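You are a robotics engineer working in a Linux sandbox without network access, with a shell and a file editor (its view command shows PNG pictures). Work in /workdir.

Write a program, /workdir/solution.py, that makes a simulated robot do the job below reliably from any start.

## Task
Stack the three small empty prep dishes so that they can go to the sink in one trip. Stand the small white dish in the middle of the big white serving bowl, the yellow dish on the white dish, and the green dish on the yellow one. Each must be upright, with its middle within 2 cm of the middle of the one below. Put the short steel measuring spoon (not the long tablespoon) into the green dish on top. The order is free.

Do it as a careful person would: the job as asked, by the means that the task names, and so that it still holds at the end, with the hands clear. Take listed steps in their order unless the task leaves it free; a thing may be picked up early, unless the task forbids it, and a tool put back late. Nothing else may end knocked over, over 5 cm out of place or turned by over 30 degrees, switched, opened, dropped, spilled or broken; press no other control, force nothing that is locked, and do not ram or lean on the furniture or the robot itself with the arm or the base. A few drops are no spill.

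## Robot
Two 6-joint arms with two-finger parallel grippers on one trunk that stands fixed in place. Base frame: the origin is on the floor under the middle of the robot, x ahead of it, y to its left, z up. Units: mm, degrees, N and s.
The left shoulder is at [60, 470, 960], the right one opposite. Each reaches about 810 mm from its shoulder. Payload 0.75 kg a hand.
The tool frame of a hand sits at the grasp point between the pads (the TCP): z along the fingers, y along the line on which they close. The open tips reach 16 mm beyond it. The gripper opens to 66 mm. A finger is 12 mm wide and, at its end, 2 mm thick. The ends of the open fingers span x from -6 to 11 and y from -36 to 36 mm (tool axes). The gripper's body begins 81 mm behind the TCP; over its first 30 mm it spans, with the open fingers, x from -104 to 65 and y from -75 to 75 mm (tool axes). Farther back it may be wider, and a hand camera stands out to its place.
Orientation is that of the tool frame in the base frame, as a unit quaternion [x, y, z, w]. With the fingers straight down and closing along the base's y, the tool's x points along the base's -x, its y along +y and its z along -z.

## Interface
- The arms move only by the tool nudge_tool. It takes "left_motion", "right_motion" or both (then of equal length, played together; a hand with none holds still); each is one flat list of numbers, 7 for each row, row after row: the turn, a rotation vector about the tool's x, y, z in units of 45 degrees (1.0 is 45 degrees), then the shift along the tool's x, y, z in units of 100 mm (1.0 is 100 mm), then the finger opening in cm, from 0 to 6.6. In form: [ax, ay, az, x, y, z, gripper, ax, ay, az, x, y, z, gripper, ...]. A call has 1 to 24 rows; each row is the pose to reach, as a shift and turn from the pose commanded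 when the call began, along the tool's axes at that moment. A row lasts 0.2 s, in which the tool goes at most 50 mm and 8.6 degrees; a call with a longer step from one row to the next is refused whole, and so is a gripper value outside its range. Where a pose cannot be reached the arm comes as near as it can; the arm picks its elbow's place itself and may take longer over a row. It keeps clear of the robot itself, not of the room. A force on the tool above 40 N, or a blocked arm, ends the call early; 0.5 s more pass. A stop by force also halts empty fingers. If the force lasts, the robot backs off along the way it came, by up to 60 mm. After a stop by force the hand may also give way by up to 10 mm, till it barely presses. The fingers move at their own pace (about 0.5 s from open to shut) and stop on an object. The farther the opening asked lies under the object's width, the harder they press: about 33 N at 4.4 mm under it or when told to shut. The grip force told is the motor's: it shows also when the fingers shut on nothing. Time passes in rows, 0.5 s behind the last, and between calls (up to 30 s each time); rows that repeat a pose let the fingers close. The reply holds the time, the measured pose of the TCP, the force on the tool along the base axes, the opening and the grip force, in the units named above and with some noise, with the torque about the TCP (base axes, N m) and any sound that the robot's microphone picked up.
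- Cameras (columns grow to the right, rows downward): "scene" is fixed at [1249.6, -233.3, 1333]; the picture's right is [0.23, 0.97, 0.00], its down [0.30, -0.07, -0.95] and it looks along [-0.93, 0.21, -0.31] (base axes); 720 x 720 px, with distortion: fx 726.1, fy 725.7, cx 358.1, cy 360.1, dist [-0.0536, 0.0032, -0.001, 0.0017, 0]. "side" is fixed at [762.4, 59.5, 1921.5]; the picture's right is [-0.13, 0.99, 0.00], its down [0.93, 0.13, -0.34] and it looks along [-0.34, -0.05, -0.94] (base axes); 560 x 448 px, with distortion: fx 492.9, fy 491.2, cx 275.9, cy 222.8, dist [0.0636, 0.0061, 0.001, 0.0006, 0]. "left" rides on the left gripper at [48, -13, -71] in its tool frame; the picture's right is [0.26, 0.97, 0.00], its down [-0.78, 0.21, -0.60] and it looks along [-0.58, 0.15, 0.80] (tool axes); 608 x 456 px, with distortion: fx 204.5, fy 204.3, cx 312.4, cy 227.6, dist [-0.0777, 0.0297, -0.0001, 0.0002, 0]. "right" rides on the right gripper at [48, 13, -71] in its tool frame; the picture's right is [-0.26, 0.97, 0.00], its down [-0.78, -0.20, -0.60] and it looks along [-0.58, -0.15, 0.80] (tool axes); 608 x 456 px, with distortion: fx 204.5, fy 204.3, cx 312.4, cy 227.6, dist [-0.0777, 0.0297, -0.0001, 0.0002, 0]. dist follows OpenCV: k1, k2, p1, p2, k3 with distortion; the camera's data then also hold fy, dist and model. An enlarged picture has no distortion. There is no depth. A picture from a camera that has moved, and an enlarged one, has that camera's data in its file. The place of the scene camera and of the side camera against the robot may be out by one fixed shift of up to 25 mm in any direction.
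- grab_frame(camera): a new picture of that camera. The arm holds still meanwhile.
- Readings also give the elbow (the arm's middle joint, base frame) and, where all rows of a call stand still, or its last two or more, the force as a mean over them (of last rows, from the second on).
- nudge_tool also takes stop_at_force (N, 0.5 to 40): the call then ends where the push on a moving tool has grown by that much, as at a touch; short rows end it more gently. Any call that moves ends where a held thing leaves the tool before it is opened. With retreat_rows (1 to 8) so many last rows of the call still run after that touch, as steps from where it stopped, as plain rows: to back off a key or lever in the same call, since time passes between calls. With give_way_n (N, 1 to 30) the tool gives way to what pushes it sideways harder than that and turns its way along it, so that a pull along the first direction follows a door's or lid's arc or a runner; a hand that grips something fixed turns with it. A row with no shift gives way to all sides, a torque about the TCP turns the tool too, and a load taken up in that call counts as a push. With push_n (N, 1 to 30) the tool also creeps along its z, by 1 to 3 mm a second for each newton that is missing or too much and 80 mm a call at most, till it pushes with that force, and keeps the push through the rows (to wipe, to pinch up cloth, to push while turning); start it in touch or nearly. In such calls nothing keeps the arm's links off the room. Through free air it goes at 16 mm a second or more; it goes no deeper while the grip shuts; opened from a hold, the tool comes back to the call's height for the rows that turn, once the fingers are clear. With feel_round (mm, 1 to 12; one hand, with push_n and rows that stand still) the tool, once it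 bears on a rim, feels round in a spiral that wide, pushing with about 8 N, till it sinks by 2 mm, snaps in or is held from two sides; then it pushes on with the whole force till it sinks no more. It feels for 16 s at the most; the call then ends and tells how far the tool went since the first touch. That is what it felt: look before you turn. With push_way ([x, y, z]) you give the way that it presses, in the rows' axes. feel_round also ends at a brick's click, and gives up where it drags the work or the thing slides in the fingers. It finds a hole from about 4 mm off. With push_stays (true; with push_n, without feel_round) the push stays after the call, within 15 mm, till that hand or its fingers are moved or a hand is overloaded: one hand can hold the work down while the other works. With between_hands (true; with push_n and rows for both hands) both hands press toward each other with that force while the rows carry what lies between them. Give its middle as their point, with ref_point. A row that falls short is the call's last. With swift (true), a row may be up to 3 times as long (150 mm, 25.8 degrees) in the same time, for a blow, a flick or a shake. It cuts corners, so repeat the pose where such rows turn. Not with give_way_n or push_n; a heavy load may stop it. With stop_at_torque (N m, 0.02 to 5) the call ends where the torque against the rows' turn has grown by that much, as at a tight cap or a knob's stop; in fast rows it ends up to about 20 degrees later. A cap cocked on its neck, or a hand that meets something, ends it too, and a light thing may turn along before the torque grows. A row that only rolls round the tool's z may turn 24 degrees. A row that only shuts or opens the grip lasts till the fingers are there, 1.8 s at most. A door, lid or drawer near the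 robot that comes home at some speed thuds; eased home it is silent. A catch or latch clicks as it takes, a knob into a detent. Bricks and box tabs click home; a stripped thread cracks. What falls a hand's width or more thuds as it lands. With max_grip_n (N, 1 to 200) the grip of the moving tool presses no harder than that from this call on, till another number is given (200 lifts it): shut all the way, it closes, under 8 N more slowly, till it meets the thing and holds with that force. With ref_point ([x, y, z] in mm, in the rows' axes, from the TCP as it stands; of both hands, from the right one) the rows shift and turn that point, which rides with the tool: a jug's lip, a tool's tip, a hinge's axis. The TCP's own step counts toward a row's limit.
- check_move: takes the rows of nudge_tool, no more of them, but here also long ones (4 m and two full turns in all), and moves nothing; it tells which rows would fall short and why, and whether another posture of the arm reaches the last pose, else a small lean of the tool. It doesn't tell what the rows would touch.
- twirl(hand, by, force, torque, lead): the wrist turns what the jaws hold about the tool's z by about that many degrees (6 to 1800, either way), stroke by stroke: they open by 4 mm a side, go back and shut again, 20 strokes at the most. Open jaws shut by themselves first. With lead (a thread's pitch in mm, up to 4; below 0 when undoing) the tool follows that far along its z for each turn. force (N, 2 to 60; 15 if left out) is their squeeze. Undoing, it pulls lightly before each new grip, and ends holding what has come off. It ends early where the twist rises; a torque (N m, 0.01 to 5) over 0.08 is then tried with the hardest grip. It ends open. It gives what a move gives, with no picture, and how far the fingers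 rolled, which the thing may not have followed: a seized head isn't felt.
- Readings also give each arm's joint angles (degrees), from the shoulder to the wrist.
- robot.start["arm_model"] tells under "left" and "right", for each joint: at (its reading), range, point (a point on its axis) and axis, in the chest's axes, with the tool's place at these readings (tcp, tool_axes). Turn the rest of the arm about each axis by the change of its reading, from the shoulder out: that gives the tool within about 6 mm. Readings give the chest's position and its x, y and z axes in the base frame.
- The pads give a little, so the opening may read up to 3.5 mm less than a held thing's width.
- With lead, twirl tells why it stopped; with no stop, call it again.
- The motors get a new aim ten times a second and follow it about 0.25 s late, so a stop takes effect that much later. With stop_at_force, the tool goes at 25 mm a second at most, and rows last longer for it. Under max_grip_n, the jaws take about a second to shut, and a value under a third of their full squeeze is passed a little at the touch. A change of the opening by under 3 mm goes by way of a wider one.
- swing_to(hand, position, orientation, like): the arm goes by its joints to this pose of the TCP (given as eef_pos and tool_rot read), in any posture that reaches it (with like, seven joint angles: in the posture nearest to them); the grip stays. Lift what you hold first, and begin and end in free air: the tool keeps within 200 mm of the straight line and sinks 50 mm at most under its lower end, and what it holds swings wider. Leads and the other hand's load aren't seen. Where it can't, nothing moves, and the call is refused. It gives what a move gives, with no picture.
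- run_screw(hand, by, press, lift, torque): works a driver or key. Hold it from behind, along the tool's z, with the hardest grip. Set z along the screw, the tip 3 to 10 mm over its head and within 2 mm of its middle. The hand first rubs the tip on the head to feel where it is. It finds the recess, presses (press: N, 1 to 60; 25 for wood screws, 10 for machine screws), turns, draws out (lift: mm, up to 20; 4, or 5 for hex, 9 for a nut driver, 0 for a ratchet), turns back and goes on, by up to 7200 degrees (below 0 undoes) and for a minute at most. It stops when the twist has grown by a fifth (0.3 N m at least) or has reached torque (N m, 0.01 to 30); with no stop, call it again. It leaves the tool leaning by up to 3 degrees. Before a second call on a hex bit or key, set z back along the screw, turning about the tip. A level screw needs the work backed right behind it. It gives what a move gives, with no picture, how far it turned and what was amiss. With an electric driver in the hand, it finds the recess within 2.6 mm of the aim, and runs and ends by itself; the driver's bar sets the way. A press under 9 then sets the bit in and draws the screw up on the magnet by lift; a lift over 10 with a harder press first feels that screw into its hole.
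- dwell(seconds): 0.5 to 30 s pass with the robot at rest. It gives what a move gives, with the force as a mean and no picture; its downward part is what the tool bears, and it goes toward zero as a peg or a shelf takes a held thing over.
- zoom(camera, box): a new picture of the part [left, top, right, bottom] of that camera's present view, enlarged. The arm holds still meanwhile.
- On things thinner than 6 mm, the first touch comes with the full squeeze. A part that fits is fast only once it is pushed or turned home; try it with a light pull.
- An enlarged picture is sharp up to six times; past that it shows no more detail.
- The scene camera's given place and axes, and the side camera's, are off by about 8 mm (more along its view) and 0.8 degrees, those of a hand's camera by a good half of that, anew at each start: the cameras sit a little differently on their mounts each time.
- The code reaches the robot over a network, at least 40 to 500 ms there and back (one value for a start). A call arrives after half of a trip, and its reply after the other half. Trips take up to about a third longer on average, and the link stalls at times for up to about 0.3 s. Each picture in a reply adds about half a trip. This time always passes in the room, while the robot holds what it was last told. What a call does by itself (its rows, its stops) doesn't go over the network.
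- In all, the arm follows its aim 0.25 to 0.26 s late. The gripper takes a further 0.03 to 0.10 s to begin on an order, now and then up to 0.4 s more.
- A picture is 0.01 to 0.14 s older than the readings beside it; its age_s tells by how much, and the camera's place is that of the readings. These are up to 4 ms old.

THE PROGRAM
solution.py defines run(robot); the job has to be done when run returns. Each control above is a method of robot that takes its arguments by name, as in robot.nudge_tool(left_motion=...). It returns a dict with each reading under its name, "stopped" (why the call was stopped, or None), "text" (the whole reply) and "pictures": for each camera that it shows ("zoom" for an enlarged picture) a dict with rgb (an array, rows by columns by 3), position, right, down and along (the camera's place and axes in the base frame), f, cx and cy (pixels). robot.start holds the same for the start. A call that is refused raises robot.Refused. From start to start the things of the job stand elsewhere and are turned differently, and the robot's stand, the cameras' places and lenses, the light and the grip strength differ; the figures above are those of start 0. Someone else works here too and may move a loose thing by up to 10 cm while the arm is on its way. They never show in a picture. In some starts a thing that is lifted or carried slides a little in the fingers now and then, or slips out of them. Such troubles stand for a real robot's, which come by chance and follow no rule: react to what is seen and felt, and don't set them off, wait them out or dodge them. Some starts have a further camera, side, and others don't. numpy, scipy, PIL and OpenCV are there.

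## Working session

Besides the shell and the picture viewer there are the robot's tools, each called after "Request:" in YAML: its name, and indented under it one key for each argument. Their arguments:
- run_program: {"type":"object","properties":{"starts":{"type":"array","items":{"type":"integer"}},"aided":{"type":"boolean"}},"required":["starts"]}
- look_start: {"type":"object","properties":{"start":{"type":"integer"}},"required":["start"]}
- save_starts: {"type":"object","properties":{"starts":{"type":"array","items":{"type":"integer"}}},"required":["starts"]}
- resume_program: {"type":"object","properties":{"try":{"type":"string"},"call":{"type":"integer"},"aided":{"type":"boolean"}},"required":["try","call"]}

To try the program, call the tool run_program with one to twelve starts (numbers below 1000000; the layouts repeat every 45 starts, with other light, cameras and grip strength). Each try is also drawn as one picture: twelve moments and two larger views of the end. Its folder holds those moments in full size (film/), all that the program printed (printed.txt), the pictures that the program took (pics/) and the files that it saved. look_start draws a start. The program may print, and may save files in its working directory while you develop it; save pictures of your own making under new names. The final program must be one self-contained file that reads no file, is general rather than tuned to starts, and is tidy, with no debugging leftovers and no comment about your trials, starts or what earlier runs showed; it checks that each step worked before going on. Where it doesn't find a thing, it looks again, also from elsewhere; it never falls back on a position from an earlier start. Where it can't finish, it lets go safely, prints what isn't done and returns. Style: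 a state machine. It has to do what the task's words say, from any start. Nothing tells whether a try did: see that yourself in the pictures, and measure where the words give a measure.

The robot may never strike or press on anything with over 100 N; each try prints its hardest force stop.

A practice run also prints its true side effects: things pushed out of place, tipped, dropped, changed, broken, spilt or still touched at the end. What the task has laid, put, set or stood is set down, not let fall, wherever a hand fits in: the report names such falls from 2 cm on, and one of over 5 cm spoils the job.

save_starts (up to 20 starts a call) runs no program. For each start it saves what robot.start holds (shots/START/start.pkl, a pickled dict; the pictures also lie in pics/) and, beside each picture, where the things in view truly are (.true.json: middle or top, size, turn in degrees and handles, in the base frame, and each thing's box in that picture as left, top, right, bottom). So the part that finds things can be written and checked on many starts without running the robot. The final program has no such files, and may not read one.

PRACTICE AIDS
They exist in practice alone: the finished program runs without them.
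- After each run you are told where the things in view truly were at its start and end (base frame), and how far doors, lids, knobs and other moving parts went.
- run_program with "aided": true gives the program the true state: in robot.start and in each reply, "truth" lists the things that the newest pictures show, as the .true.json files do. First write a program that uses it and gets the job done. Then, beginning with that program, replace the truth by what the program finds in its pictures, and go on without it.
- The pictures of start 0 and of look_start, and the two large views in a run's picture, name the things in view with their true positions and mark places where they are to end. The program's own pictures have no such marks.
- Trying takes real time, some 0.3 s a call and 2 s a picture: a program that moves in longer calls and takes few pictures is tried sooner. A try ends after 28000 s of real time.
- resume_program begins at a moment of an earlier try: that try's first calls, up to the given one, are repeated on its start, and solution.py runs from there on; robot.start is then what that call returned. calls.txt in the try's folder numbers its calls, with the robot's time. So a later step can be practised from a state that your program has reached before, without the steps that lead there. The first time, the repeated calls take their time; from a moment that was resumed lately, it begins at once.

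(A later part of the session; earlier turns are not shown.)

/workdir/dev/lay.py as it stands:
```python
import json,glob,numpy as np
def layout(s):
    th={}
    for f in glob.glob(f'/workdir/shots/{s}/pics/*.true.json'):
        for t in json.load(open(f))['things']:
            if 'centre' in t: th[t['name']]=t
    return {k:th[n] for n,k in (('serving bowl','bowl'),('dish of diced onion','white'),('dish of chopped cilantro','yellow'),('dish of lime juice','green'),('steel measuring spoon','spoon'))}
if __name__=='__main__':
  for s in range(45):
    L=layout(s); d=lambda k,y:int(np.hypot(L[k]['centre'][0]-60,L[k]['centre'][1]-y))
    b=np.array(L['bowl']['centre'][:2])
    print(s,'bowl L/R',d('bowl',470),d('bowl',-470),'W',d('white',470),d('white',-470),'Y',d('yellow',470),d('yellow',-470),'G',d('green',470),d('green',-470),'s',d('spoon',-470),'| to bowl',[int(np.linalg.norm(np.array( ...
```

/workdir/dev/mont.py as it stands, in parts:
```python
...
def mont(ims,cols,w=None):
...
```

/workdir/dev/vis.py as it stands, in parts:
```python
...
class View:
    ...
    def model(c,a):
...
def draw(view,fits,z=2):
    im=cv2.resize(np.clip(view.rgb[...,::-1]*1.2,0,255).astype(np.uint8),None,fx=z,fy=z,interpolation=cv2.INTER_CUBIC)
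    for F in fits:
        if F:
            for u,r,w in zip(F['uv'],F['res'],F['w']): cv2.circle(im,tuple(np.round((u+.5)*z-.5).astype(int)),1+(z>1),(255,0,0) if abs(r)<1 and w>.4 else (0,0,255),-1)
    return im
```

View /tmp/m1.jpg

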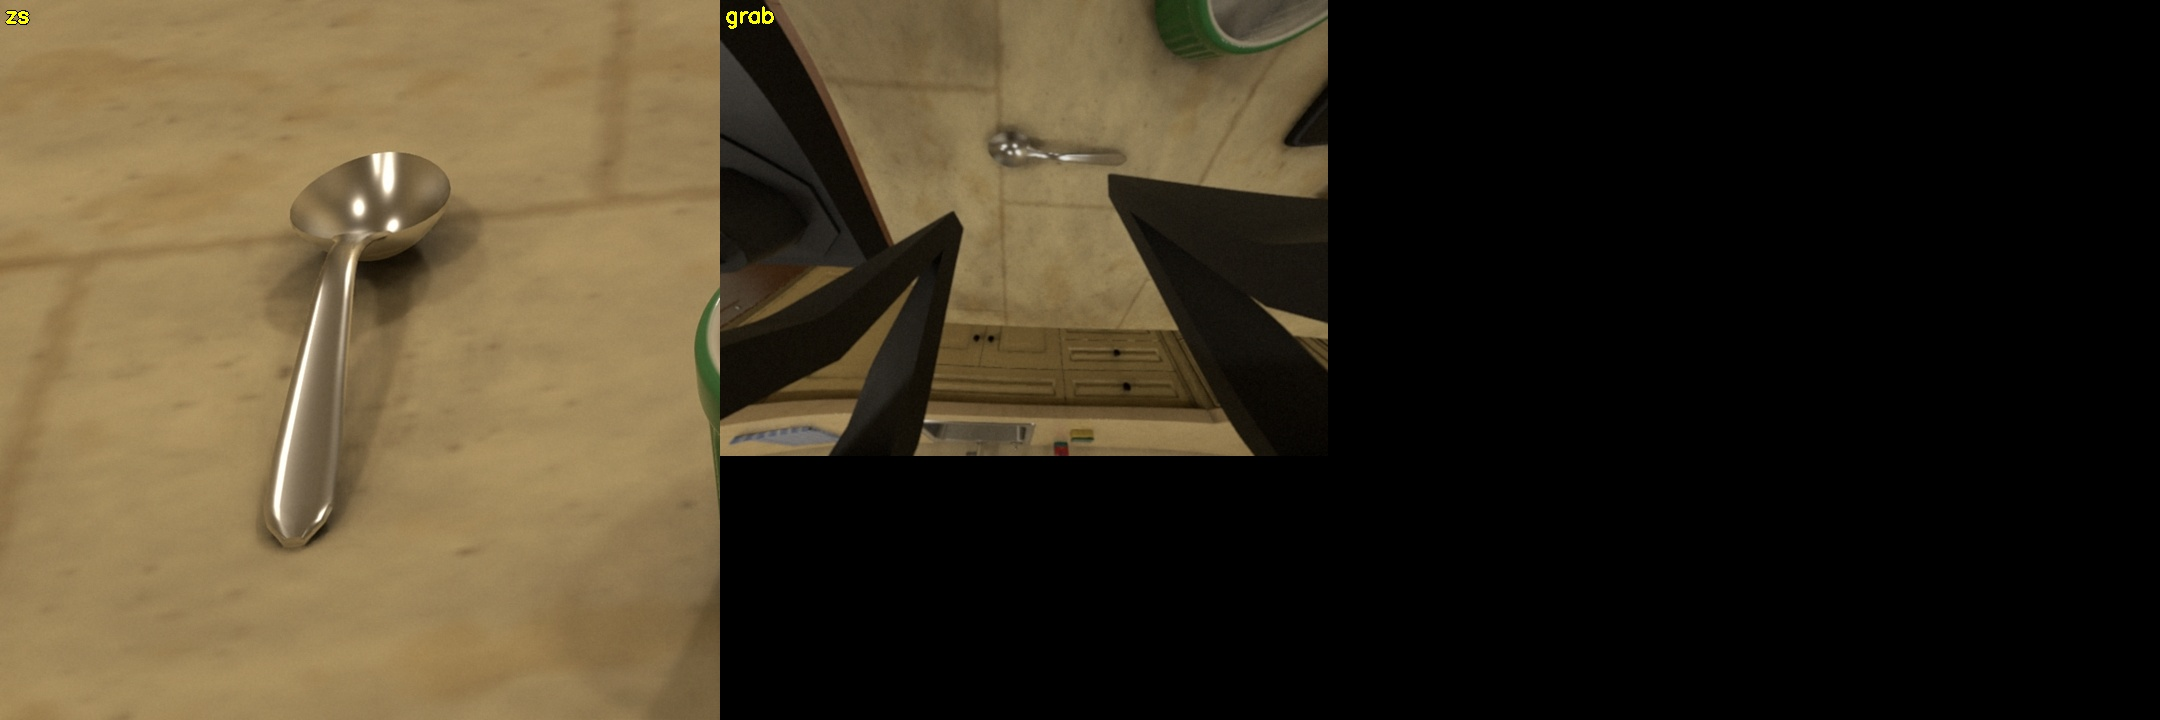

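```bash
mkdir -p /workdir/src; cd /workdir; cat > src/a_geometry.py <<'E'
"""Stack the white, yellow and green dish in the serving bowl and put the measuring spoon on top.

Lengths are in mm and poses are 4 x 4 matrices in the base frame. The frame of a dish or of the bowl
sits in the middle of its rim with z up; that of the spoon sits under its middle, x toward its head.
"""
from dataclasses import dataclass
from enum import Enum, auto

import cv2
import numpy as np
from scipy.spatial import cKDTree
from scipy.spatial.transform import Rotation

# ------------------------------------------------------------------------------------------ things

COUNTER = 910.0
DISHES = ("white", "yellow", "green")
DISH_HEIGHT, DISH_RADIUS, DISH_WALL, DISH_DEPTH = 46.0, 44.5, 42.0, 39.0
BOWL_HEIGHT, BOWL_RADIUS, BOWL_DEPTH = 100.0, 125.0, 92.0
SPOON_HEAD, SPOON_HEAD_RADIUS = np.array([47.5, 0.0, 13.0]), 15.0
# Along the spoon's handle: x, height, half width.
SPOON_HANDLE = np.array([[-62, 2, 3], [-54, 3, 5.5], [-20, 11, 4], [5, 16, 2.8], [20, 18, 2.3], [31, 14, 3]])
# Radius and height of the middle of the wall.
BOWL_SECTION = np.array([[122.5, -3], [117.5, -25], [109.5, -45], [98, -62], [82, -77], [65, -89], [48, -95], [0, -95]])
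DISH_SECTION = np.array([[42, -3], [40, -43], [0, -43]])

# ---------------------------------------------------------------------------------------- geometry

AHEAD, LEFT, UP = np.eye(3)
FLAT = np.array([1.0, 1.0, 0.0])


def norm(v):
    return np.linalg.norm(v, axis=-1)


def unit(v):
    return v / np.maximum(norm(v), 1e-9)[..., None]


def shift(v):
    pose = np.tile(np.eye(4), np.shape(v)[:-1] + (1, 1))
    pose[..., :3, 3] = v
    return pose


def spin(vector):
    """The turn by a rotation vector in radians."""
    pose = shift(np.zeros(np.shape(vector)))
    pose[..., :3, :3] = Rotation.from_rotvec(vector).as_matrix()
    return pose


def turn(axis, degrees):
    return spin(np.multiply.outer(np.radians(degrees), axis))


def place(pose):
    return pose[..., :3, 3]


def apply(pose, points):
    return points @ np.swapaxes(pose[..., :3, :3], -1, -2) + pose[..., None, :3, 3]


def relative(base, pose):
    return np.linalg.inv(base) @ pose


def twist(start, end):
    """The shift and the rotation vector, in base axes, that lead from one pose to another."""
    return np.r_[place(end) - place(start), Rotation.from_matrix(end[:3, :3] @ start[:3, :3].T).as_rotvec()]


def moved(pose, step):
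    """The pose shifted and turned about its own origin by a twist."""
    return shift(place(pose) + step[:3]) @ spin(step[3:]) @ shift(-place(pose)) @ pose


def lean(pose):
    """Degrees by which a thing is off upright."""
    return np.degrees(np.arccos(np.clip(pose[2, 2], -1, 1)))


def apart(a, b):
    """Level distance of two poses."""
    return norm((place(a) - place(b)) * FLAT)


def bearing(v):
    return np.degrees(np.arctan2(v[..., 1], v[..., 0]))


E
cat > src/b_arm.py <<'E'
# --------------------------------------------------------------------------------------------- arm

HANDS = ("left", "right")
SIDE = {"left": 1, "right": -1}
SHOULDER = {hand: np.array([60.0, 470.0 * SIDE[hand], 960.0]) for hand in HANDS}
UPPER_ARM, FOREARM, HAND_LENGTH, FINGERTIP = np.array([60.0, 0.0, 300.0]), 300.0, 199.7, 16.0
STRETCH = 594.0  # from shoulder to wrist; a straighter arm is hard to steer
JOINT_AXES = np.array([UP, LEFT, LEFT, UP, LEFT, UP])
JOINT_RANGE = np.radians([[-170, -98, 14, -168, 15, -172], [170, 67, 172, 168, 121, 172]])
FINGERS_DOWN = turn(LEFT, 180)
WIDE_OPEN = 66.0


def wrist(hand, pose):
    return place(pose) - HAND_LENGTH * pose[..., :3, 2] - SHOULDER[hand]


def joints_for(hand, pose):
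    """Joint angles, elbow up, for one tool pose or many."""
    w = wrist(hand, pose)
    upper, kink = norm(UPPER_ARM), np.arctan2(UPPER_ARM[0], UPPER_ARM[2])
    bend = np.arccos(np.clip((norm(w) ** 2 - upper ** 2 - FOREARM ** 2) / (2 * upper * FOREARM), -1, 1))
    yaw = np.arctan2(w[..., 1], w[..., 0])
    pitch = np.arctan2(norm(w * FLAT), w[..., 2]) - np.arctan2(FOREARM * np.sin(bend), upper + FOREARM * np.cos(bend))
    m = turn(LEFT, -np.degrees(pitch + bend)) @ turn(UP, -np.degrees(yaw)) @ pose
    return np.stack([yaw, pitch - kink, bend + kink, np.arctan2(m[..., 1, 2], m[..., 0, 2]),
                     np.arccos(np.clip(m[..., 2, 2], -1, 1)), np.arctan2(m[..., 2, 1], -m[..., 2, 0])], -1)


def pose_for(hand, joints):
    """The tool pose at these joint angles, and its Jacobian."""
    pose, frames = shift(SHOULDER[hand]), []
    links = np.array([0 * UP, UPPER_ARM, FOREARM * UP, 0 * UP, 0 * UP, HAND_LENGTH * UP])
    for rotation, link in zip(spin(JOINT_AXES * joints[:, None]), shift(links)):
        frames.append(pose)
        pose = pose @ rotation @ link
    axes = np.array([frame[:3, :3] @ axis for frame, axis in zip(frames, JOINT_AXES)])
    return pose, np.vstack([np.cross(axes, place(pose) - place(np.array(frames))).T, axes.T])


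def within_reach(hand, pose):
    """The pose, drawn level toward the shoulder as far as the arm's length demands."""
    w = wrist(hand, pose)
    excess = norm(w * FLAT) - np.sqrt(np.maximum(STRETCH ** 2 - w[..., 2] ** 2, 0))
    return shift(-unit(w * FLAT) * np.maximum(excess, 0)[..., None]) @ pose


def raised(hand, pose, height):
    return within_reach(hand, shift(np.multiply.outer(height, UP)) @ pose)


class Stopped(Exception):
    """The robot ended a move early."""


class Arm:
    """One arm, steered by its measured pose.

    Friction leaves each joint behind its command by some slack, to the side it came from. The command
    leads by that slack and by a steady offset; a Kalman filter learns both from where the moves end.
    """

    def __init__(self, robot, hand):
        self.robot, self.hand = robot, hand
        self.read(robot.start)
        self.command, self.jaws = self.pose, WIDE_OPEN
        slack = np.radians([0.12, 1.4, 0.55, 0.12, 0.25, 0.08])
        self.model = np.r_[np.zeros(6), slack]
        self.doubt = np.diag(np.r_[[6.0] * 3, [0.02] * 3, 0.3 * slack] ** 2)

    def read(self, reply):
        self.pose = shift(np.array(reply[self.hand + "_eef_pos"], float))
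        self.pose[:3, :3] = Rotation.from_quat(reply[self.hand + "_tool_rot"]).as_matrix()
        self.opening = reply[self.hand + "_opening"]

    def burden(self, pose):
        """How the slack of each joint grows with the arm's overhang."""
        return np.r_[1, max(norm((place(pose) - SHOULDER[self.hand]) * FLAT) / 600, 0.6), 1, 1, 1, 1]

    def send(self, poses):
        """Command these poses, one a row."""
        for first in range(0, len(poses), 24):
            rows = []
            for pose in poses[first:first + 24]:
                step = twist(np.eye(4), relative(self.command, pose))
                rows += [*np.degrees(step[3:]) / 45, *step[:3] / 100, self.jaws / 10]
            reply = self.robot.nudge_tool(**{self.hand + "_motion": [float(value) for value in rows]})
            self.command = pose
            self.read(reply)
            if reply["stopped"]:
                self.command = self.pose
                self.doubt[:6, :6] += np.diag(np.r_[[8.0] * 3, [0.02] * 3] ** 2)
                raise Stopped(reply["stopped"])

    def follow(self, path, touching=False):
        """Lead the joints through these angles. A move that may end in touch teaches nothing."""
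        start = last = joints_for(self.hand, self.pose)
        gap, jacobian = twist(self.pose, self.command), pose_for(self.hand, start)[1]
        slack = self.model[6:] * self.burden(self.pose)
        lead = np.clip(np.linalg.solve(jacobian, gap - self.model[:6]), -slack, slack)
        offset = twist(pose_for(self.hand, start + lead)[0], self.command)
        way, run, poses = np.zeros(6), np.zeros(6), [self.command]
        for joints in path:
            step = np.where(np.abs(joints - last) > np.radians(0.08), joints - last, 0)
            run = np.where(step * way < 0, 0, run) + np.abs(step)
            way, last = np.where(step, np.sign(step), way), last + step
            slack = self.model[6:] * self.burden(pose_for(self.hand, joints)[0])
            lead = np.where(step, way * slack, lead)
            before = poses[-1]
            step = twist(before, moved(pose_for(self.hand, joints + lead)[0], offset))
            count = int(max(norm(step[:3]) / 45, np.degrees(norm(step[3:])) / 8)) + 1
            poses += [moved(before, step * (i + 1) / count) for i in range(count)]
        self.send(poses[1:] + poses[-1:])
        if not touching:
            went = joints_for(self.hand, self.pose) - start
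            self.learn(way * ((run > np.radians(0.5)) | (way * went > np.radians(0.15))), np.abs(went[:5]).max())

    def learn(self, way, distance):
        """Update offset and slack; a joint with no clear way may stand anywhere in its slack."""
        jacobian = pose_for(self.hand, joints_for(self.hand, self.pose))[1] * self.burden(self.pose)
        slack = self.model[6:]
        self.doubt += np.diag(np.r_[[0.5 + 12 * distance] * 3, [0.001 + 0.02 * distance] * 3,
                                    slack * (0.02 + 0.15 * distance)] ** 2)
        effect = np.hstack([np.eye(6), jacobian * way])
        noise = jacobian @ np.diag((slack * np.where(way, 0.12, 1.0)) ** 2) @ jacobian.T
        noise += np.diag(np.r_[[0.3] * 3, [0.001] * 3] ** 2)
        gain = self.doubt @ effect.T @ np.linalg.inv(effect @ self.doubt @ effect.T + noise)
        self.model += gain @ (twist(self.pose, self.command) - effect @ self.model)
        self.model[6:] = np.clip(self.model[6:], 0, np.radians(2.5))
        self.doubt -= gain @ effect @ self.doubt

    def straight(self, start, goal, pace):
        step = twist(start, goal)
        count = int(max(norm(step[:3]), 5 * np.degrees(norm(step[3:]))) / pace) + 1
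        return [joints_for(self.hand, within_reach(self.hand, moved(start, step * (i + 1) / count))) for i in range(count)]

    def line(self, *goals, pace=20.0, touching=False):
        """Go straight from goal to goal, at so many mm a row."""
        legs = [self.straight(start, goal, pace) for start, goal in zip((self.pose,) + goals, goals)]
        self.follow(sum(legs, []), touching)

    def settle(self, goal, tolerance=2.0, pace=12.0):
        for _ in range(3):
            self.line(goal, pace=pace)
            if norm(place(goal) - place(self.pose)) < tolerance:
                break

    def swing(self, goal):
        """Go by the joints, which never winds the wrist up, and never dip under the lower end."""
        start, end = joints_for(self.hand, self.pose), joints_for(self.hand, goal)
        count = int(np.degrees(np.abs(end - start) * [1.5, 1.5, 1, 1, 1, 0.7]).max() / 3.5) + 2
        floor, path = min(self.pose[2, 3], goal[2, 3]), []
        for share in (1 - np.cos(np.pi * np.arange(1, count + 1) / count)) / 2:
            joints = start + (end - start) * share
            pose = pose_for(self.hand, joints)[0]
            if pose[2, 3] < floor - 2:
                joints = joints_for(self.hand, raised(self.hand, pose, floor - pose[2, 3]))
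            path.append(joints)
        self.follow(path)

    def grip(self, opening):
        self.jaws = opening
        self.send([self.command] * 4)


E
cat > src/c_plan.py <<'E'
# ---------------------------------------------------------------------------------------- planning

APPROACH_OPENING = 30.0
AROUND = turn(UP, np.arange(0, 360, 5))


def box_points(low, high):
    grid = np.stack(np.meshgrid(*[np.linspace(a, b, int((b - a) / 16) + 2) for a, b in zip(low, high)]), -1).reshape(-1, 3)
    return grid[(np.isclose(grid, low) | np.isclose(grid, high)).sum(1) >= 2]


def body_points(hand):
    """The edges of the gripper's rail, camera, camera arm, motor and wrist in the tool frame."""
    y = -13 * SIDE[hand]
    boxes = [((-20, -75, -96), (20, 75, -76)), ((45, y - 10, -88), (65, y + 10, -67)), ((20, y - 10, -98), (55, y + 10, -88)),
             ((-110, -25, -135), (-60, 25, -95)), ((-32, -35, -220), (32, 35, -92))]
    return np.vstack([box_points(*box) for box in boxes])


def finger_width(back):
    """Half the width of a finger, and its inner and outer face, so far behind the tip."""
    return np.minimum(6 + 0.38 * back, 29), 0.11 * back, np.minimum(2 + 0.42 * back, 22)


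def finger_points(opening):
    points = []
    for back in (0, 8, 16, 26, 38, 50, 65):
        half, inner, outer = finger_width(back)
        points += [(x * half, side * (opening / 2 + y), FINGERTIP - back)
                   for x in (-1, 1) for side in (-1, 1) for y in (inner, outer)]
    return np.array(points)


def section_distance(section):
    """Distance to the wall of a round thing, as a table over radius and height."""
    wall = np.vstack([np.linspace(a, b, 40) for a, b in zip(section, section[1:])])
    return cKDTree(wall).query(np.moveaxis(np.mgrid[0:190, -160:60], 0, -1))[0] - 3


BODY = {hand: body_points(hand) for hand in HANDS}
FINGERS = finger_points(APPROACH_OPENING)
WALL_DISTANCE = {"bowl": section_distance(BOWL_SECTION), "dish": section_distance(DISH_SECTION)}
DISH_POINTS = apply(AROUND[::6], np.array([[DISH_RADIUS, 0, 0], [DISH_WALL, 0, -DISH_HEIGHT]])).reshape(-1, 3)
SPOON_POINTS = np.vstack([SPOON_HEAD + apply(AROUND[::9], SPOON_HEAD_RADIUS * AHEAD[None])[:, 0], SPOON_HEAD * FLAT,
                          np.c_[SPOON_HANDLE[:, 0], 0 * SPOON_HANDLE[:, 0], SPOON_HANDLE[:, 1]]])


def shape_points(name):
    return SPOON_POINTS if name == "spoon" else DISH_POINTS


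def clearance(points, things):
    """The least distance of each set of points from the walls of these bowls and dishes."""
    least = np.full(points.shape[:-2], 60.0)
    for name, pose in things.items():
        if name != "spoon":
            local = points - place(pose)
            radius = np.clip(np.hypot(local[..., 0], local[..., 1]) + 0.5, 0, 189).astype(int)
            height = np.clip(local[..., 2] + 160.5, 0, 219).astype(int)
            least = np.minimum(least, WALL_DISTANCE["bowl" if name == "bowl" else "dish"][radius, height].min(-1))
    return least


def squeeze(room, tight, ample):
    """A cost that grows as the room shrinks from ample to tight, and forbids less."""
    return np.where(room < tight, np.inf, (np.maximum(ample - room, 0) / (ample - tight)) ** 2)


def posture_cost(hand, poses):
    joints = joints_for(hand, poses)
    margin = np.degrees(np.minimum(joints - JOINT_RANGE[0], JOINT_RANGE[1] - joints)).min(-1)
    return (3 * squeeze(STRETCH - norm(wrist(hand, poses)), 0, 50) + squeeze(margin, 0, 12)
            + 0.1 * joints[..., 5] ** 2 + 0.3 * joints[..., 3] ** 2)


def grips(name):
    """Tool poses in the frame of a thing that hold it, each with a cost."""
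    options = []
    if name == "spoon":
        for x in (8, -4, -16):
            for tilt in (-20, -10, 0, 10, 20, 30):
                for roll in (-12, 0, 12):
                    tool = turn(AHEAD, roll) @ turn(LEFT, 180 + tilt)
                    tip = np.array([x, 0, np.interp(x, *SPOON_HANDLE.T[:2])])
                    tip += tool[:3, 2] * min(11, tip[2] - 3 - 6 * abs(tool[2, 0])) / -tool[2, 2]
                    cost = (tilt / 30) ** 2 + (roll / 12) ** 2 + ((x - 8) / 24) ** 2
                    options.append((shift(tip) @ tool @ shift(-FINGERTIP * UP), cost))
    else:
        for side in (-1, 1):
            for tilt in range(10, 56, 3):
                for depth in (18, 15, 12):
                    tip = np.array([depth * np.tan(np.radians(tilt)) / 2, side * DISH_WALL, -depth])
                    cost = ((tilt - 10) / 30) ** 2 + (max(tilt - 45, 0) / 6) ** 2 + ((18 - depth) / 5) ** 2
                    options.append((shift(tip) @ turn(LEFT, 180 - tilt) @ shift(-FINGERTIP * UP), cost))
    return sorted(options, key=lambda option: option[1])


def berths(name, support, support_name):
    """The poses, with their costs, in which a thing may be let go on its support."""
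    if name == "spoon":
        options = []
        for pitch in (32, 40, 48):
            for roll in (-25, 0, 25):
                for head in (20, 12):
                    lying = shift([head, 0, SPOON_HEAD_RADIUS + 2 - DISH_DEPTH]) @ turn(LEFT, pitch) @ turn(AHEAD, roll)
                    cost = ((pitch - 32) / 14) ** 2 + (roll / 25) ** 2 + (20 - head) / 16
                    options.append((lying @ shift(-SPOON_HEAD), cost))
    else:
        height = DISH_HEIGHT - (BOWL_DEPTH if support_name == "bowl" else 0)
        options = [(shift((height + gap) * UP), gap / 2) for gap in (0, 4, 8)]
    poses = np.concatenate([shift(place(support)) @ AROUND @ pose for pose, _ in options])
    return poses, np.repeat([cost for _, cost in options], len(AROUND))


def stances(name, pose):
    """The poses that a thing cannot be told from, with their costs."""
    if name == "spoon":
        return pose @ turn(UP, [-8, 0, 8]), np.array([1.0, 0.0, 1.0])
    return pose @ AROUND, np.zeros(len(AROUND))


class Planner:
    """Chooses tool poses that the arm reaches well and whose way down from above is free."""

    def __init__(self, things, clutter):
        self.things, self.clutter = things, clutter

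    def crowding(self, hand, name, tools, grip):
        ways = raised(hand, tools[:, None], np.array([0.0, 12, 25, 40, 60, 85, 120]))
        others = {other: pose for other, pose in self.things.items() if other != name}
        body, fingers = apply(ways, BODY[hand]), apply(ways, FINGERS)
        load = apply(ways[:, 1:] @ np.linalg.inv(grip), shape_points(name))
        room = np.minimum(clearance(body, others), body[..., 2].min(-1) - COUNTER - 5).min(1)
        cost = 4 * squeeze(room, 3, 22) + 2 * squeeze(clearance(fingers, others).min(1), 2, 14)
        return cost + squeeze(clearance(load, others).min(1), 0, 6) + 3 * self.clutter.under(body[:, 0])

    def cheapest(self, hand, name, grip, poses, costs, limit=np.inf):
        """The best tool pose that holds the thing by this grip in one of these poses, and its cost."""
        tools = poses @ grip
        near = norm(wrist(hand, tools)) < STRETCH
        if not near.any():
            return None, np.inf
        tools = tools[near]
        costs = costs[near] + posture_cost(hand, tools)
        order, best = np.argsort(costs), (None, np.inf)
        for batch in np.split(order, range(12, len(order), 12)):
            if not costs[batch[0]] < min(best[1], limit):
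                break
            total = costs[batch] + self.crowding(hand, name, tools[batch], grip)
            if total.min() < best[1]:
                best = tools[batch[total.argmin()]], total.min()
        return best

    def transfer(self, name, start, goals, hands=HANDS):
        """The cheapest way to take a thing from start to one of the goals: cost, hand, grip, pick pose."""
        best = (np.inf, None, None, None)
        for hand in hands:
            for grip, cost in grips(name):
                pick, more = self.cheapest(hand, name, grip, *stances(name, start), best[0] - cost)
                if cost + more < best[0]:
                    cost += more + self.cheapest(hand, name, grip, *goals, best[0] - cost - more)[1]
                    if cost < best[0]:
                        best = (cost, hand, grip, pick)
        return best


E
cat > dev/tplan.py <<'E'
import sys,time;sys.path.insert(0,'/workdir/dev')
from lay import *
for f in ('a_geometry','b_arm','c_plan'): exec(open(f'/workdir/src/{f}.py').read())
class NoClutter:
    def under(s,p): return 0
def poses(s):
    L=layout(s); T={}
    for k,t in L.items():
        c=np.array(t['centre'],float); T[k]=shift(c+UP*{'bowl':50,'spoon':-9}.get(k,23))@turn(UP,t['yaw'] if k=='spoon' else 0)
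    return T
if __name__=='__main__':
  for s in range(45):
    T=poses(s); sup='bowl'; out=[];t0=time.time()
    for k in DISHES+('spoon',):
        P=Planner(T,NoClutter()); goals=berths(k,T[sup],sup); c,h,g,pick=P.transfer(k,T[k],goals)
        if h:
            pl,pc=P.cheapest(h,k,g,*goals); ob=pl@np.linalg.inv(g)
            out.append('%s %s %4.1f t%2.0f D%d/%d '%(k[0],h[0],c,180-lean(g),norm(wrist(h,pick)),norm(wrist(h,pl)))+('d%2.0f g%1.0f'%(-(g@[0,0,16,1])[2],ob[2,3]-goals[0][0][2,3]) if k!='spoon' else 'tp%2.0f lean %2.0f'%(180-lean(pl),lean(ob))))
        else: out.append(k[0]+' ---------------------------')
        T[k]=goals[0][0]; sup=k
    print('%2d'%s,' | '.join(out),'%.1fs'%(time.time()-t0))
E
python dev/tplan.py
```

```text
 0 w l  1.7 t25 D302/564 d15 g0 | y l  5.8 t46 D586/515 d18 g0 | g r  0.7 t34 D493/546 d18 g0 | s r  2.0 t 0 D484/550 tp40 lean 40 0.6s
 1 w l  1.4 t25 D303/557 d15 g0 | y l  0.6 t31 D382/553 d18 g0 | g r  0.7 t34 D408/547 d18 g0 | s r  1.9 t 0 D352/550 tp40 lean 40 0.6s
 2 w l  0.0 t13 D459/545 d18 g0 | y l  0.5 t31 D545/505 d18 g0 | g r  1.7 t46 D555/546 d18 g0 | s r  2.5 t10 D502/554 tp50 lean 40 0.3s
 3 w l  0.0 t10 D377/544 d18 g0 | y l  0.0 t13 D540/546 d18 g0 | g r  0.9 t37 D543/552 d18 g0 | s r  1.9 t10 D447/547 tp50 lean 40 0.2s
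 4 w l  0.0 t10 D373/543 d18 g0 | y l  0.4 t28 D547/497 d18 g0 | g r  1.1 t37 D429/559 d18 g0 | s r  1.9 t10 D376/551 tp50 lean 40 0.3s
 5 w l  1.2 t22 D310/563 d15 g0 | y l  1.4 t37 D565/534 d18 g0 | g r  0.7 t34 D551/470 d18 g0 | s r  0.9 t10 D413/548 tp22 lean 32 0.5s
 6 w --------------------------- | y l  4.7 t43 D455/588 d18 g0 | g r  0.6 t31 D452/551 d18 g0 | s r  1.1 t 0 D445/549 tp40 lean 40 0.9s
 7 w --------------------------- | y l  8.8 t49 D496/592 d15 g0 | g r  3.7 t49 D553/578 d18 g0 | s r  4.4 t10 D563/569 tp58 lean 48 1.7s
 8 w l  0.4 t16 D359/557 d18 g0 | y l  0.4 t28 D544/542 d18 g0 | g r  0.3 t25 D543/546 d18 g0 | s r  1.7 t 0 D341/549 tp32 lean 32 0.6s
 9 w l  3.6 t28 D367/580 d18 g0 | y l  1.5 t37 D491/566 d18 g0 | g r  1.7 t46 D499/554 d18 g0 | s r  2.4 t10 D444/561 tp50 lean 40 0.9s
10 w --------------------------- | y l 13.0 t52 D591/565 d15 g4 | g r  1.1 t40 D546/553 d18 g0 | s r  1.8 t10 D458/547 tp50 lean 40 0.8s
11 w l  0.0 t10 D382/457 d18 g0 | y l  0.3 t25 D545/426 d18 g0 | g l  3.1 t46 D580/378 d18 g0 | s r  5.1 t10 D477/579 tp58 lean 48 0.5s
12 w l  0.0 t10 D463/505 d18 g0 | y l  1.0 t37 D554/429 d18 g0 | g r  3.2 t49 D548/572 d18 g0 | s r  3.9 t10 D460/562 tp58 lean 48 0.4s
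13 w l  0.0 t10 D341/522 d18 g0 | y l  0.2 t22 D545/499 d18 g0 | g r  2.1 t46 D565/523 d18 g0 | s r  1.5 t10 D496/547 tp50 lean 40 0.2s
14 w l  0.0 t10 D402/530 d18 g0 | y l  0.4 t28 D547/485 d18 g0 | g r  1.5 t43 D428/554 d18 g0 | s r  2.4 t10 D491/564 tp50 lean 40 0.4s
15 w l  0.0 t10 D285/484 d18 g0 | y l  0.1 t19 D544/473 d18 g0 | g r  1.8 t46 D559/547 d18 g0 | s r  2.6 t10 D431/553 tp50 lean 40 0.4s
16 w l  0.0 t10 D355/491 d18 g0 | y l  0.6 t31 D552/437 d18 g0 | g r  1.8 t46 D489/556 d18 g0 | s r  2.7 t10 D392/564 tp50 lean 40 0.6s
17 w l  0.0 t13 D305/545 d18 g0 | y l  0.4 t25 D552/526 d18 g0 | g r  0.7 t34 D469/552 d18 g0 | s r  1.7 t10 D406/550 tp42 lean 32 0.6s
18 w l  2.1 t25 D416/571 d15 g0 | y l  0.9 t37 D524/548 d18 g0 | g r  6.3 t52 D537/592 d18 g0 | s r  6.3 t10 D562/590 tp58 lean 48 0.9s
19 w l  0.8 t19 D383/560 d18 g0 | y l  9.1 t49 D593/485 d12 g0 | g r  1.9 t46 D482/557 d18 g0 | s r  2.7 t10 D555/550 tp58 lean 48 0.7s
20 w l  3.2 t28 D315/574 d18 g0 | y l  1.2 t37 D445/560 d18 g0 | g r  0.8 t34 D432/554 d18 g0 | s r  1.5 t 0 D382/557 tp40 lean 40 0.8s
21 w l  0.0 t10 D349/526 d18 g0 | y l  0.0 t10 D520/542 d18 g0 | g r  1.3 t40 D455/558 d18 g0 | s r  1.8 t10 D452/548 tp50 lean 40 0.3s
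22 w --------------------------- | y l  4.5 t43 D486/587 d18 g0 | g r  6.8 t52 D533/592 d18 g0 | s r  6.0 t10 D400/590 tp58 lean 48 3.6s
23 w l  0.0 t13 D382/545 d18 g0 | y l  0.9 t34 D558/499 d18 g0 | g l  3.9 t46 D586/479 d18 g0 | s --------------------------- 1.5s
24 w l  0.0 t10 D367/542 d18 g0 | y l  0.0 t13 D528/544 d18 g0 | g r  0.9 t37 D552/539 d18 g0 | s r  1.7 t 0 D415/549 tp40 lean 40 0.2s
25 w l  1.1 t22 D348/560 d15 g0 | y l  0.6 t31 D548/547 d18 g0 | g r  0.2 t22 D475/546 d18 g0 | s r  0.9 t 0 D355/548 tp32 lean 32 0.5s
26 w l  4.7 t28 D370/591 d18 g0 | y l  2.0 t40 D473/567 d18 g0 | g r  5.1 t49 D474/590 d18 g0 | s r  5.4 t10 D551/580 tp58 lean 48 1.4s
27 w l  1.7 t25 D326/565 d15 g0 | y l  0.7 t34 D436/551 d18 g0 | g r  0.3 t25 D426/547 d18 g0 | s r  3.2 t12 D380/546 tp34 lean 32 0.8s
28 w l  3.1 t28 D359/574 d18 g0 | y l  1.2 t37 D501/560 d18 g0 | g r  1.5 t46 D542/549 d18 g0 | s r  2.0 t10 D493/557 tp50 lean 40 1.2s
29 w l  2.0 t25 D321/569 d15 g0 | y l  0.8 t34 D529/555 d18 g0 | g r  1.9 t46 D474/558 d18 g0 | s r  2.5 t10 D472/567 tp50 lean 40 1.1s
30 w l  1.7 t25 D300/565 d15 g0 | y l  0.7 t34 D522/551 d18 g0 | g r  1.9 t43 D429/563 d18 g0 | s r  2.2 t10 D427/562 tp50 lean 40 0.9s
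31 w l  3.6 t28 D392/580 d18 g0 | y l  8.2 t49 D588/531 d15 g0 | g r  1.9 t43 D443/564 d18 g0 | s r  2.9 t 0 D450/567 tp48 lean 48 0.8s
32 w --------------------------- | y r  5.8 t43 D587/398 d15 g0 | g r  0.0 t10 D437/538 d18 g0 | s r  2.1 t 0 D332/547 tp32 lean 32 2.4s
33 w l  3.9 t28 D330/583 d18 g0 | y l  1.6 t37 D524/568 d18 g0 | g r  0.4 t28 D383/550 d18 g0 | s r  1.1 t 0 D384/546 tp40 lean 40 1.0s
34 w l  0.0 t10 D336/545 d18 g0 | y l  0.1 t19 D544/537 d18 g0 | g r  0.5 t31 D396/546 d18 g0 | s r  1.3 t 0 D347/548 tp40 lean 40 0.3s
35 w l  0.0 t10 D351/507 d18 g0 | y l  0.0 t13 D544/516 d18 g0 | g r  2.3 t46 D505/569 d18 g0 | s r  4.0 t10 D574/560 tp58 lean 48 0.3s
36 w l  0.4 t16 D378/556 d18 g0 | y l  0.3 t25 D526/547 d18 g0 | g r  0.3 t25 D427/546 d18 g0 | s r  1.3 t 0 D455/549 tp32 lean 32 0.3s
37 w l  0.1 t13 D401/546 d18 g0 | y l  0.5 t31 D547/512 d18 g0 | g r  0.8 t34 D553/540 d18 g0 | s r  1.9 t10 D413/547 tp42 lean 32 0.3s
38 w l  0.0 t10 D394/493 d18 g0 | y l  0.0 t10 D537/513 d18 g0 | g r  1.0 t37 D422/555 d18 g0 | s r  2.3 t10 D406/550 tp50 lean 40 0.3s
39 w l  0.0 t10 D327/542 d18 g0 | y l  0.2 t22 D547/521 d18 g0 | g r  1.0 t37 D440/557 d18 g0 | s r  1.6 t10 D413/549 tp50 lean 40 0.3s
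40 w l  3.6 t28 D403/579 d18 g0 | y l  1.4 t37 D497/565 d18 g0 | g r  2.8 t49 D547/565 d18 g0 | s r  5.6 t10 D458/555 tp58 lean 48 1.2s
41 w l  1.0 t22 D348/556 d15 g0 | y l  0.5 t28 D544/553 d18 g0 | g r  0.2 t22 D444/549 d18 g0 | s r  1.3 t 0 D432/547 tp32 lean 32 0.4s
42 w l  1.3 t22 D408/564 d15 g0 | y l  0.6 t31 D507/551 d18 g0 | g r  0.9 t37 D551/495 d18 g0 | s r  0.8 t 0 D485/547 tp32 lean 32 0.7s
43 w l  0.4 t16 D403/556 d18 g0 | y l  0.3 t25 D519/546 d18 g0 | g r  1.4 t43 D553/526 d18 g0 | s r  1.6 t 0 D453/553 tp40 lean 40 0.3s
44 w l  1.5 t25 D324/559 d15 g0 | y l  0.7 t34 D520/546 d18 g0 | g r  1.0 t37 D432/555 d18 g0 | s r  2.0 t10 D400/548 tp50 lean 40 0.5s
```

```bash
cd /workdir; sed -i 's/tool = turn(AHEAD, roll) @ turn(LEFT, 180 + tilt)/tool = turn(AHEAD, roll) @ turn(LEFT, tilt) @ turn(AHEAD, 180)/; s/((-20, -75, -96), (20, 75, -76))/((-20, -75, -96), (20, 75, -79))/' src/c_plan.py
cat > /tmp/o.py <<'E'
import sys,time,itertools;sys.path.insert(0,'/workdir/dev')
from tplan import *
hand='left'
for name,top in (('white',-46),('yellow',0)):
 for depth,gap in ((18,0),(14,0),(12,0),(12,6),(12,12)):
  res=[]
  for th,ph,side,off in itertools.product(range(20,56,1),(-6,-3,0,3,6),(-1,1),(0,8)):
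    tip=np.array([depth*np.tan(np.radians(th))/2,side*DISH_WALL,-depth]); g=shift(tip)@turn(AHEAD,-side*ph)@turn(LEFT,180-th)@shift(-16*UP)
    w=place(g)-HAND_LENGTH*g[:3,2]; u=unit(w*FLAT); g=shift(u*off+UP*(1010+top+gap))@g; w=place(g)-HAND_LENGTH*g[:3,2]
    reach=np.sqrt(STRETCH**2-(w[2]-960)**2)+norm(w*FLAT)
    B=shift(u*reach+UP*1010)
    SHOULDER[hand]=u*reach+UP*960
    ways=raised(hand,g[None],np.array([0,12,25,40,60,85.]))
    c=clearance(apply(ways,BODY[hand]),{'bowl':shift(UP*1010)})
    res.append((reach,c.min(),th,ph,side,off))
  for cl in (3,8):
    for sel in (lambda r:r[3]==0 and r[5]==0,lambda r:r[5]==0,lambda r:True):
        r=[r for r in res if r[1]>=cl and sel(r)]
        print(name,depth,gap,cl,np.round(max(r)).astype(int) if r else None,end=' | ')
    print()
E
python /tmp/o.py
```

```text
white 18 0 3 [689   4  33   0   1   0] | white 18 0 3 [693   3  35  -3   1   0] | white 18 0 3 [693   3  35  -3   1   0] | 
white 18 0 8 [679   9  30   0   1   0] | white 18 0 8 [679   9  30   0   1   0] | white 18 0 8 [679   9  30   0   1   0] | 
white 14 0 3 [693   4  34   0   1   0] | white 14 0 3 [697   3  33   6   1   0] | white 14 0 3 [697   3  33   6   1   0] | 
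white 14 0 8 [679   8  30   0   1   0] | white 14 0 8 [682   8  28   6   1   0] | white 14 0 8 [682   8  28   6   1   0] | 
white 12 0 3 [693   3  34   0   1   0] | white 12 0 3 [694   4  32   6   1   0] | white 12 0 3 [694   4  32   6   1   0] | 
white 12 0 8 [675   9  29   0   1   0] | white 12 0 8 [682   8  28   6   1   0] | white 12 0 8 [682   8  28   6   1   0] | 
white 12 6 3 [694   4  35   0   1   0] | white 12 6 3 [698   3  35   3   1   0] | white 12 6 3 [698   3  35   3   1   0] | 
white 12 6 8 [681   9  31   0   1   0] | white 12 6 8 [686   9  30   6   1   0] | white 12 6 8 [686   9  30   6   1   0] | 
white 12 12 3 [696   4  36   0   1   0] | white 12 12 3 [700   4  35   6   1   0] | white 12 12 3 [700   4  35   6   1   0] | 
white 12 12 8 [686   9  33   0   1   0] | white 12 12 8 [694   8  33   6   1   0] | white 12 12 8 [694   8  33   6   1   0] | 
yellow 18 0 3 [726   4  49   0   1   0] | yellow 18 0 3 [731   3  49   6   1   0] | yellow 18 0 3 [731   3  49   6   1   0] | 
yellow 18 0 8 [717   8  46   0   1   0] | yellow 18 0 8 [723   9  46   6   1   0] | yellow 18 0 8 [723   9  46   6   1   0] | 
yellow 14 0 3 [730   4  50   0   1   0] | yellow 14 0 3 [735   4  50   6   1   0] | yellow 14 0 3 [735   4  50   6   1   0] | 
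yellow 14 0 8 [721   9  47   0   1   0] | yellow 14 0 8 [723   9  46   6   1   0] | yellow 14 0 8 [723   9  46   6   1   0] | 
yellow 12 0 3 [734   3  51   0   1   0] | yellow 12 0 3 [738   3  51   6   1   0] | yellow 12 0 3 [738   3  51   6   1   0] | 
yellow 12 0 8 [721   9  47   0   1   0] | yellow 12 0 8 [727   8  47   6   1   0] | yellow 12 0 8 [727   8  47   6   1   0] | 
yellow 12 6 3 [740   3  54   0   1   0] | yellow 12 6 3 [744   3  54   6   1   0] | yellow 12 6 3 [744   3  54   6   1   0] | 
yellow 12 6 8 [729   9  50   0   1   0] | yellow 12 6 8 [736   8  51   6   1   0] | yellow 12 6 8 [736   8  51   6   1   0] | 
yellow 12 12 3 [741   6  55   0   1   0] | yellow 12 12 3 [745   7  55   6   1   0] | yellow 12 12 3 [750   3  54   6   1   8] | 
yellow 12 12 8 [736   9  53   0   1   0] | yellow 12 12 8 [742   8  54   6   1   0] | yellow 12 12 8 [742   8  54   6   1   0] | 
```

```bash
cd /workdir; cat > /tmp/v.py <<'E'
import sys,json;sys.path.insert(0,'/workdir/dev')
from kin import *; from mont import *; from vis import *
L=pickle.load(open('/workdir/runs/007_start0/log.pkl','rb'))
E={e['tag']:e for e in L if 'pic' in e}
grid=np.array([[x,y,z] for x in(-1,0,1) for y in (-1,0,1) for z in (-1,0,1)])*6.
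ims=[]
for k,t,z in (('green','far',8),('green','mid',6),('green','hover',4),('white','far',8),('white','hover',4),('white','over',3)):
    e=E[f'{k} {t}']; V=View(e['pic']); V.solids=[fingers(*e['pose'],e['opening'])]; c=np.array(e['T'][k]['centre'])+UP*23
    F=fit(V,[(k,np.zeros(3))],c,UP,15,5,starts=c+grid)
    V.rgb=255*(e['pic']['rgb']/255.)**.7/1.2
    u=((F['uv'].min(0)+F['uv'].max(0))/2*z).astype(int)
    ims.append(lab(draw(V,[F],z)[max(0,u[1]-320):u[1]+320,max(0,u[0]-340):u[0]+340],k+t))
cv2.imwrite('/tmp/m1.jpg',mont(ims,3))
E
python /tmp/v.py
```

```text
(no output)
```

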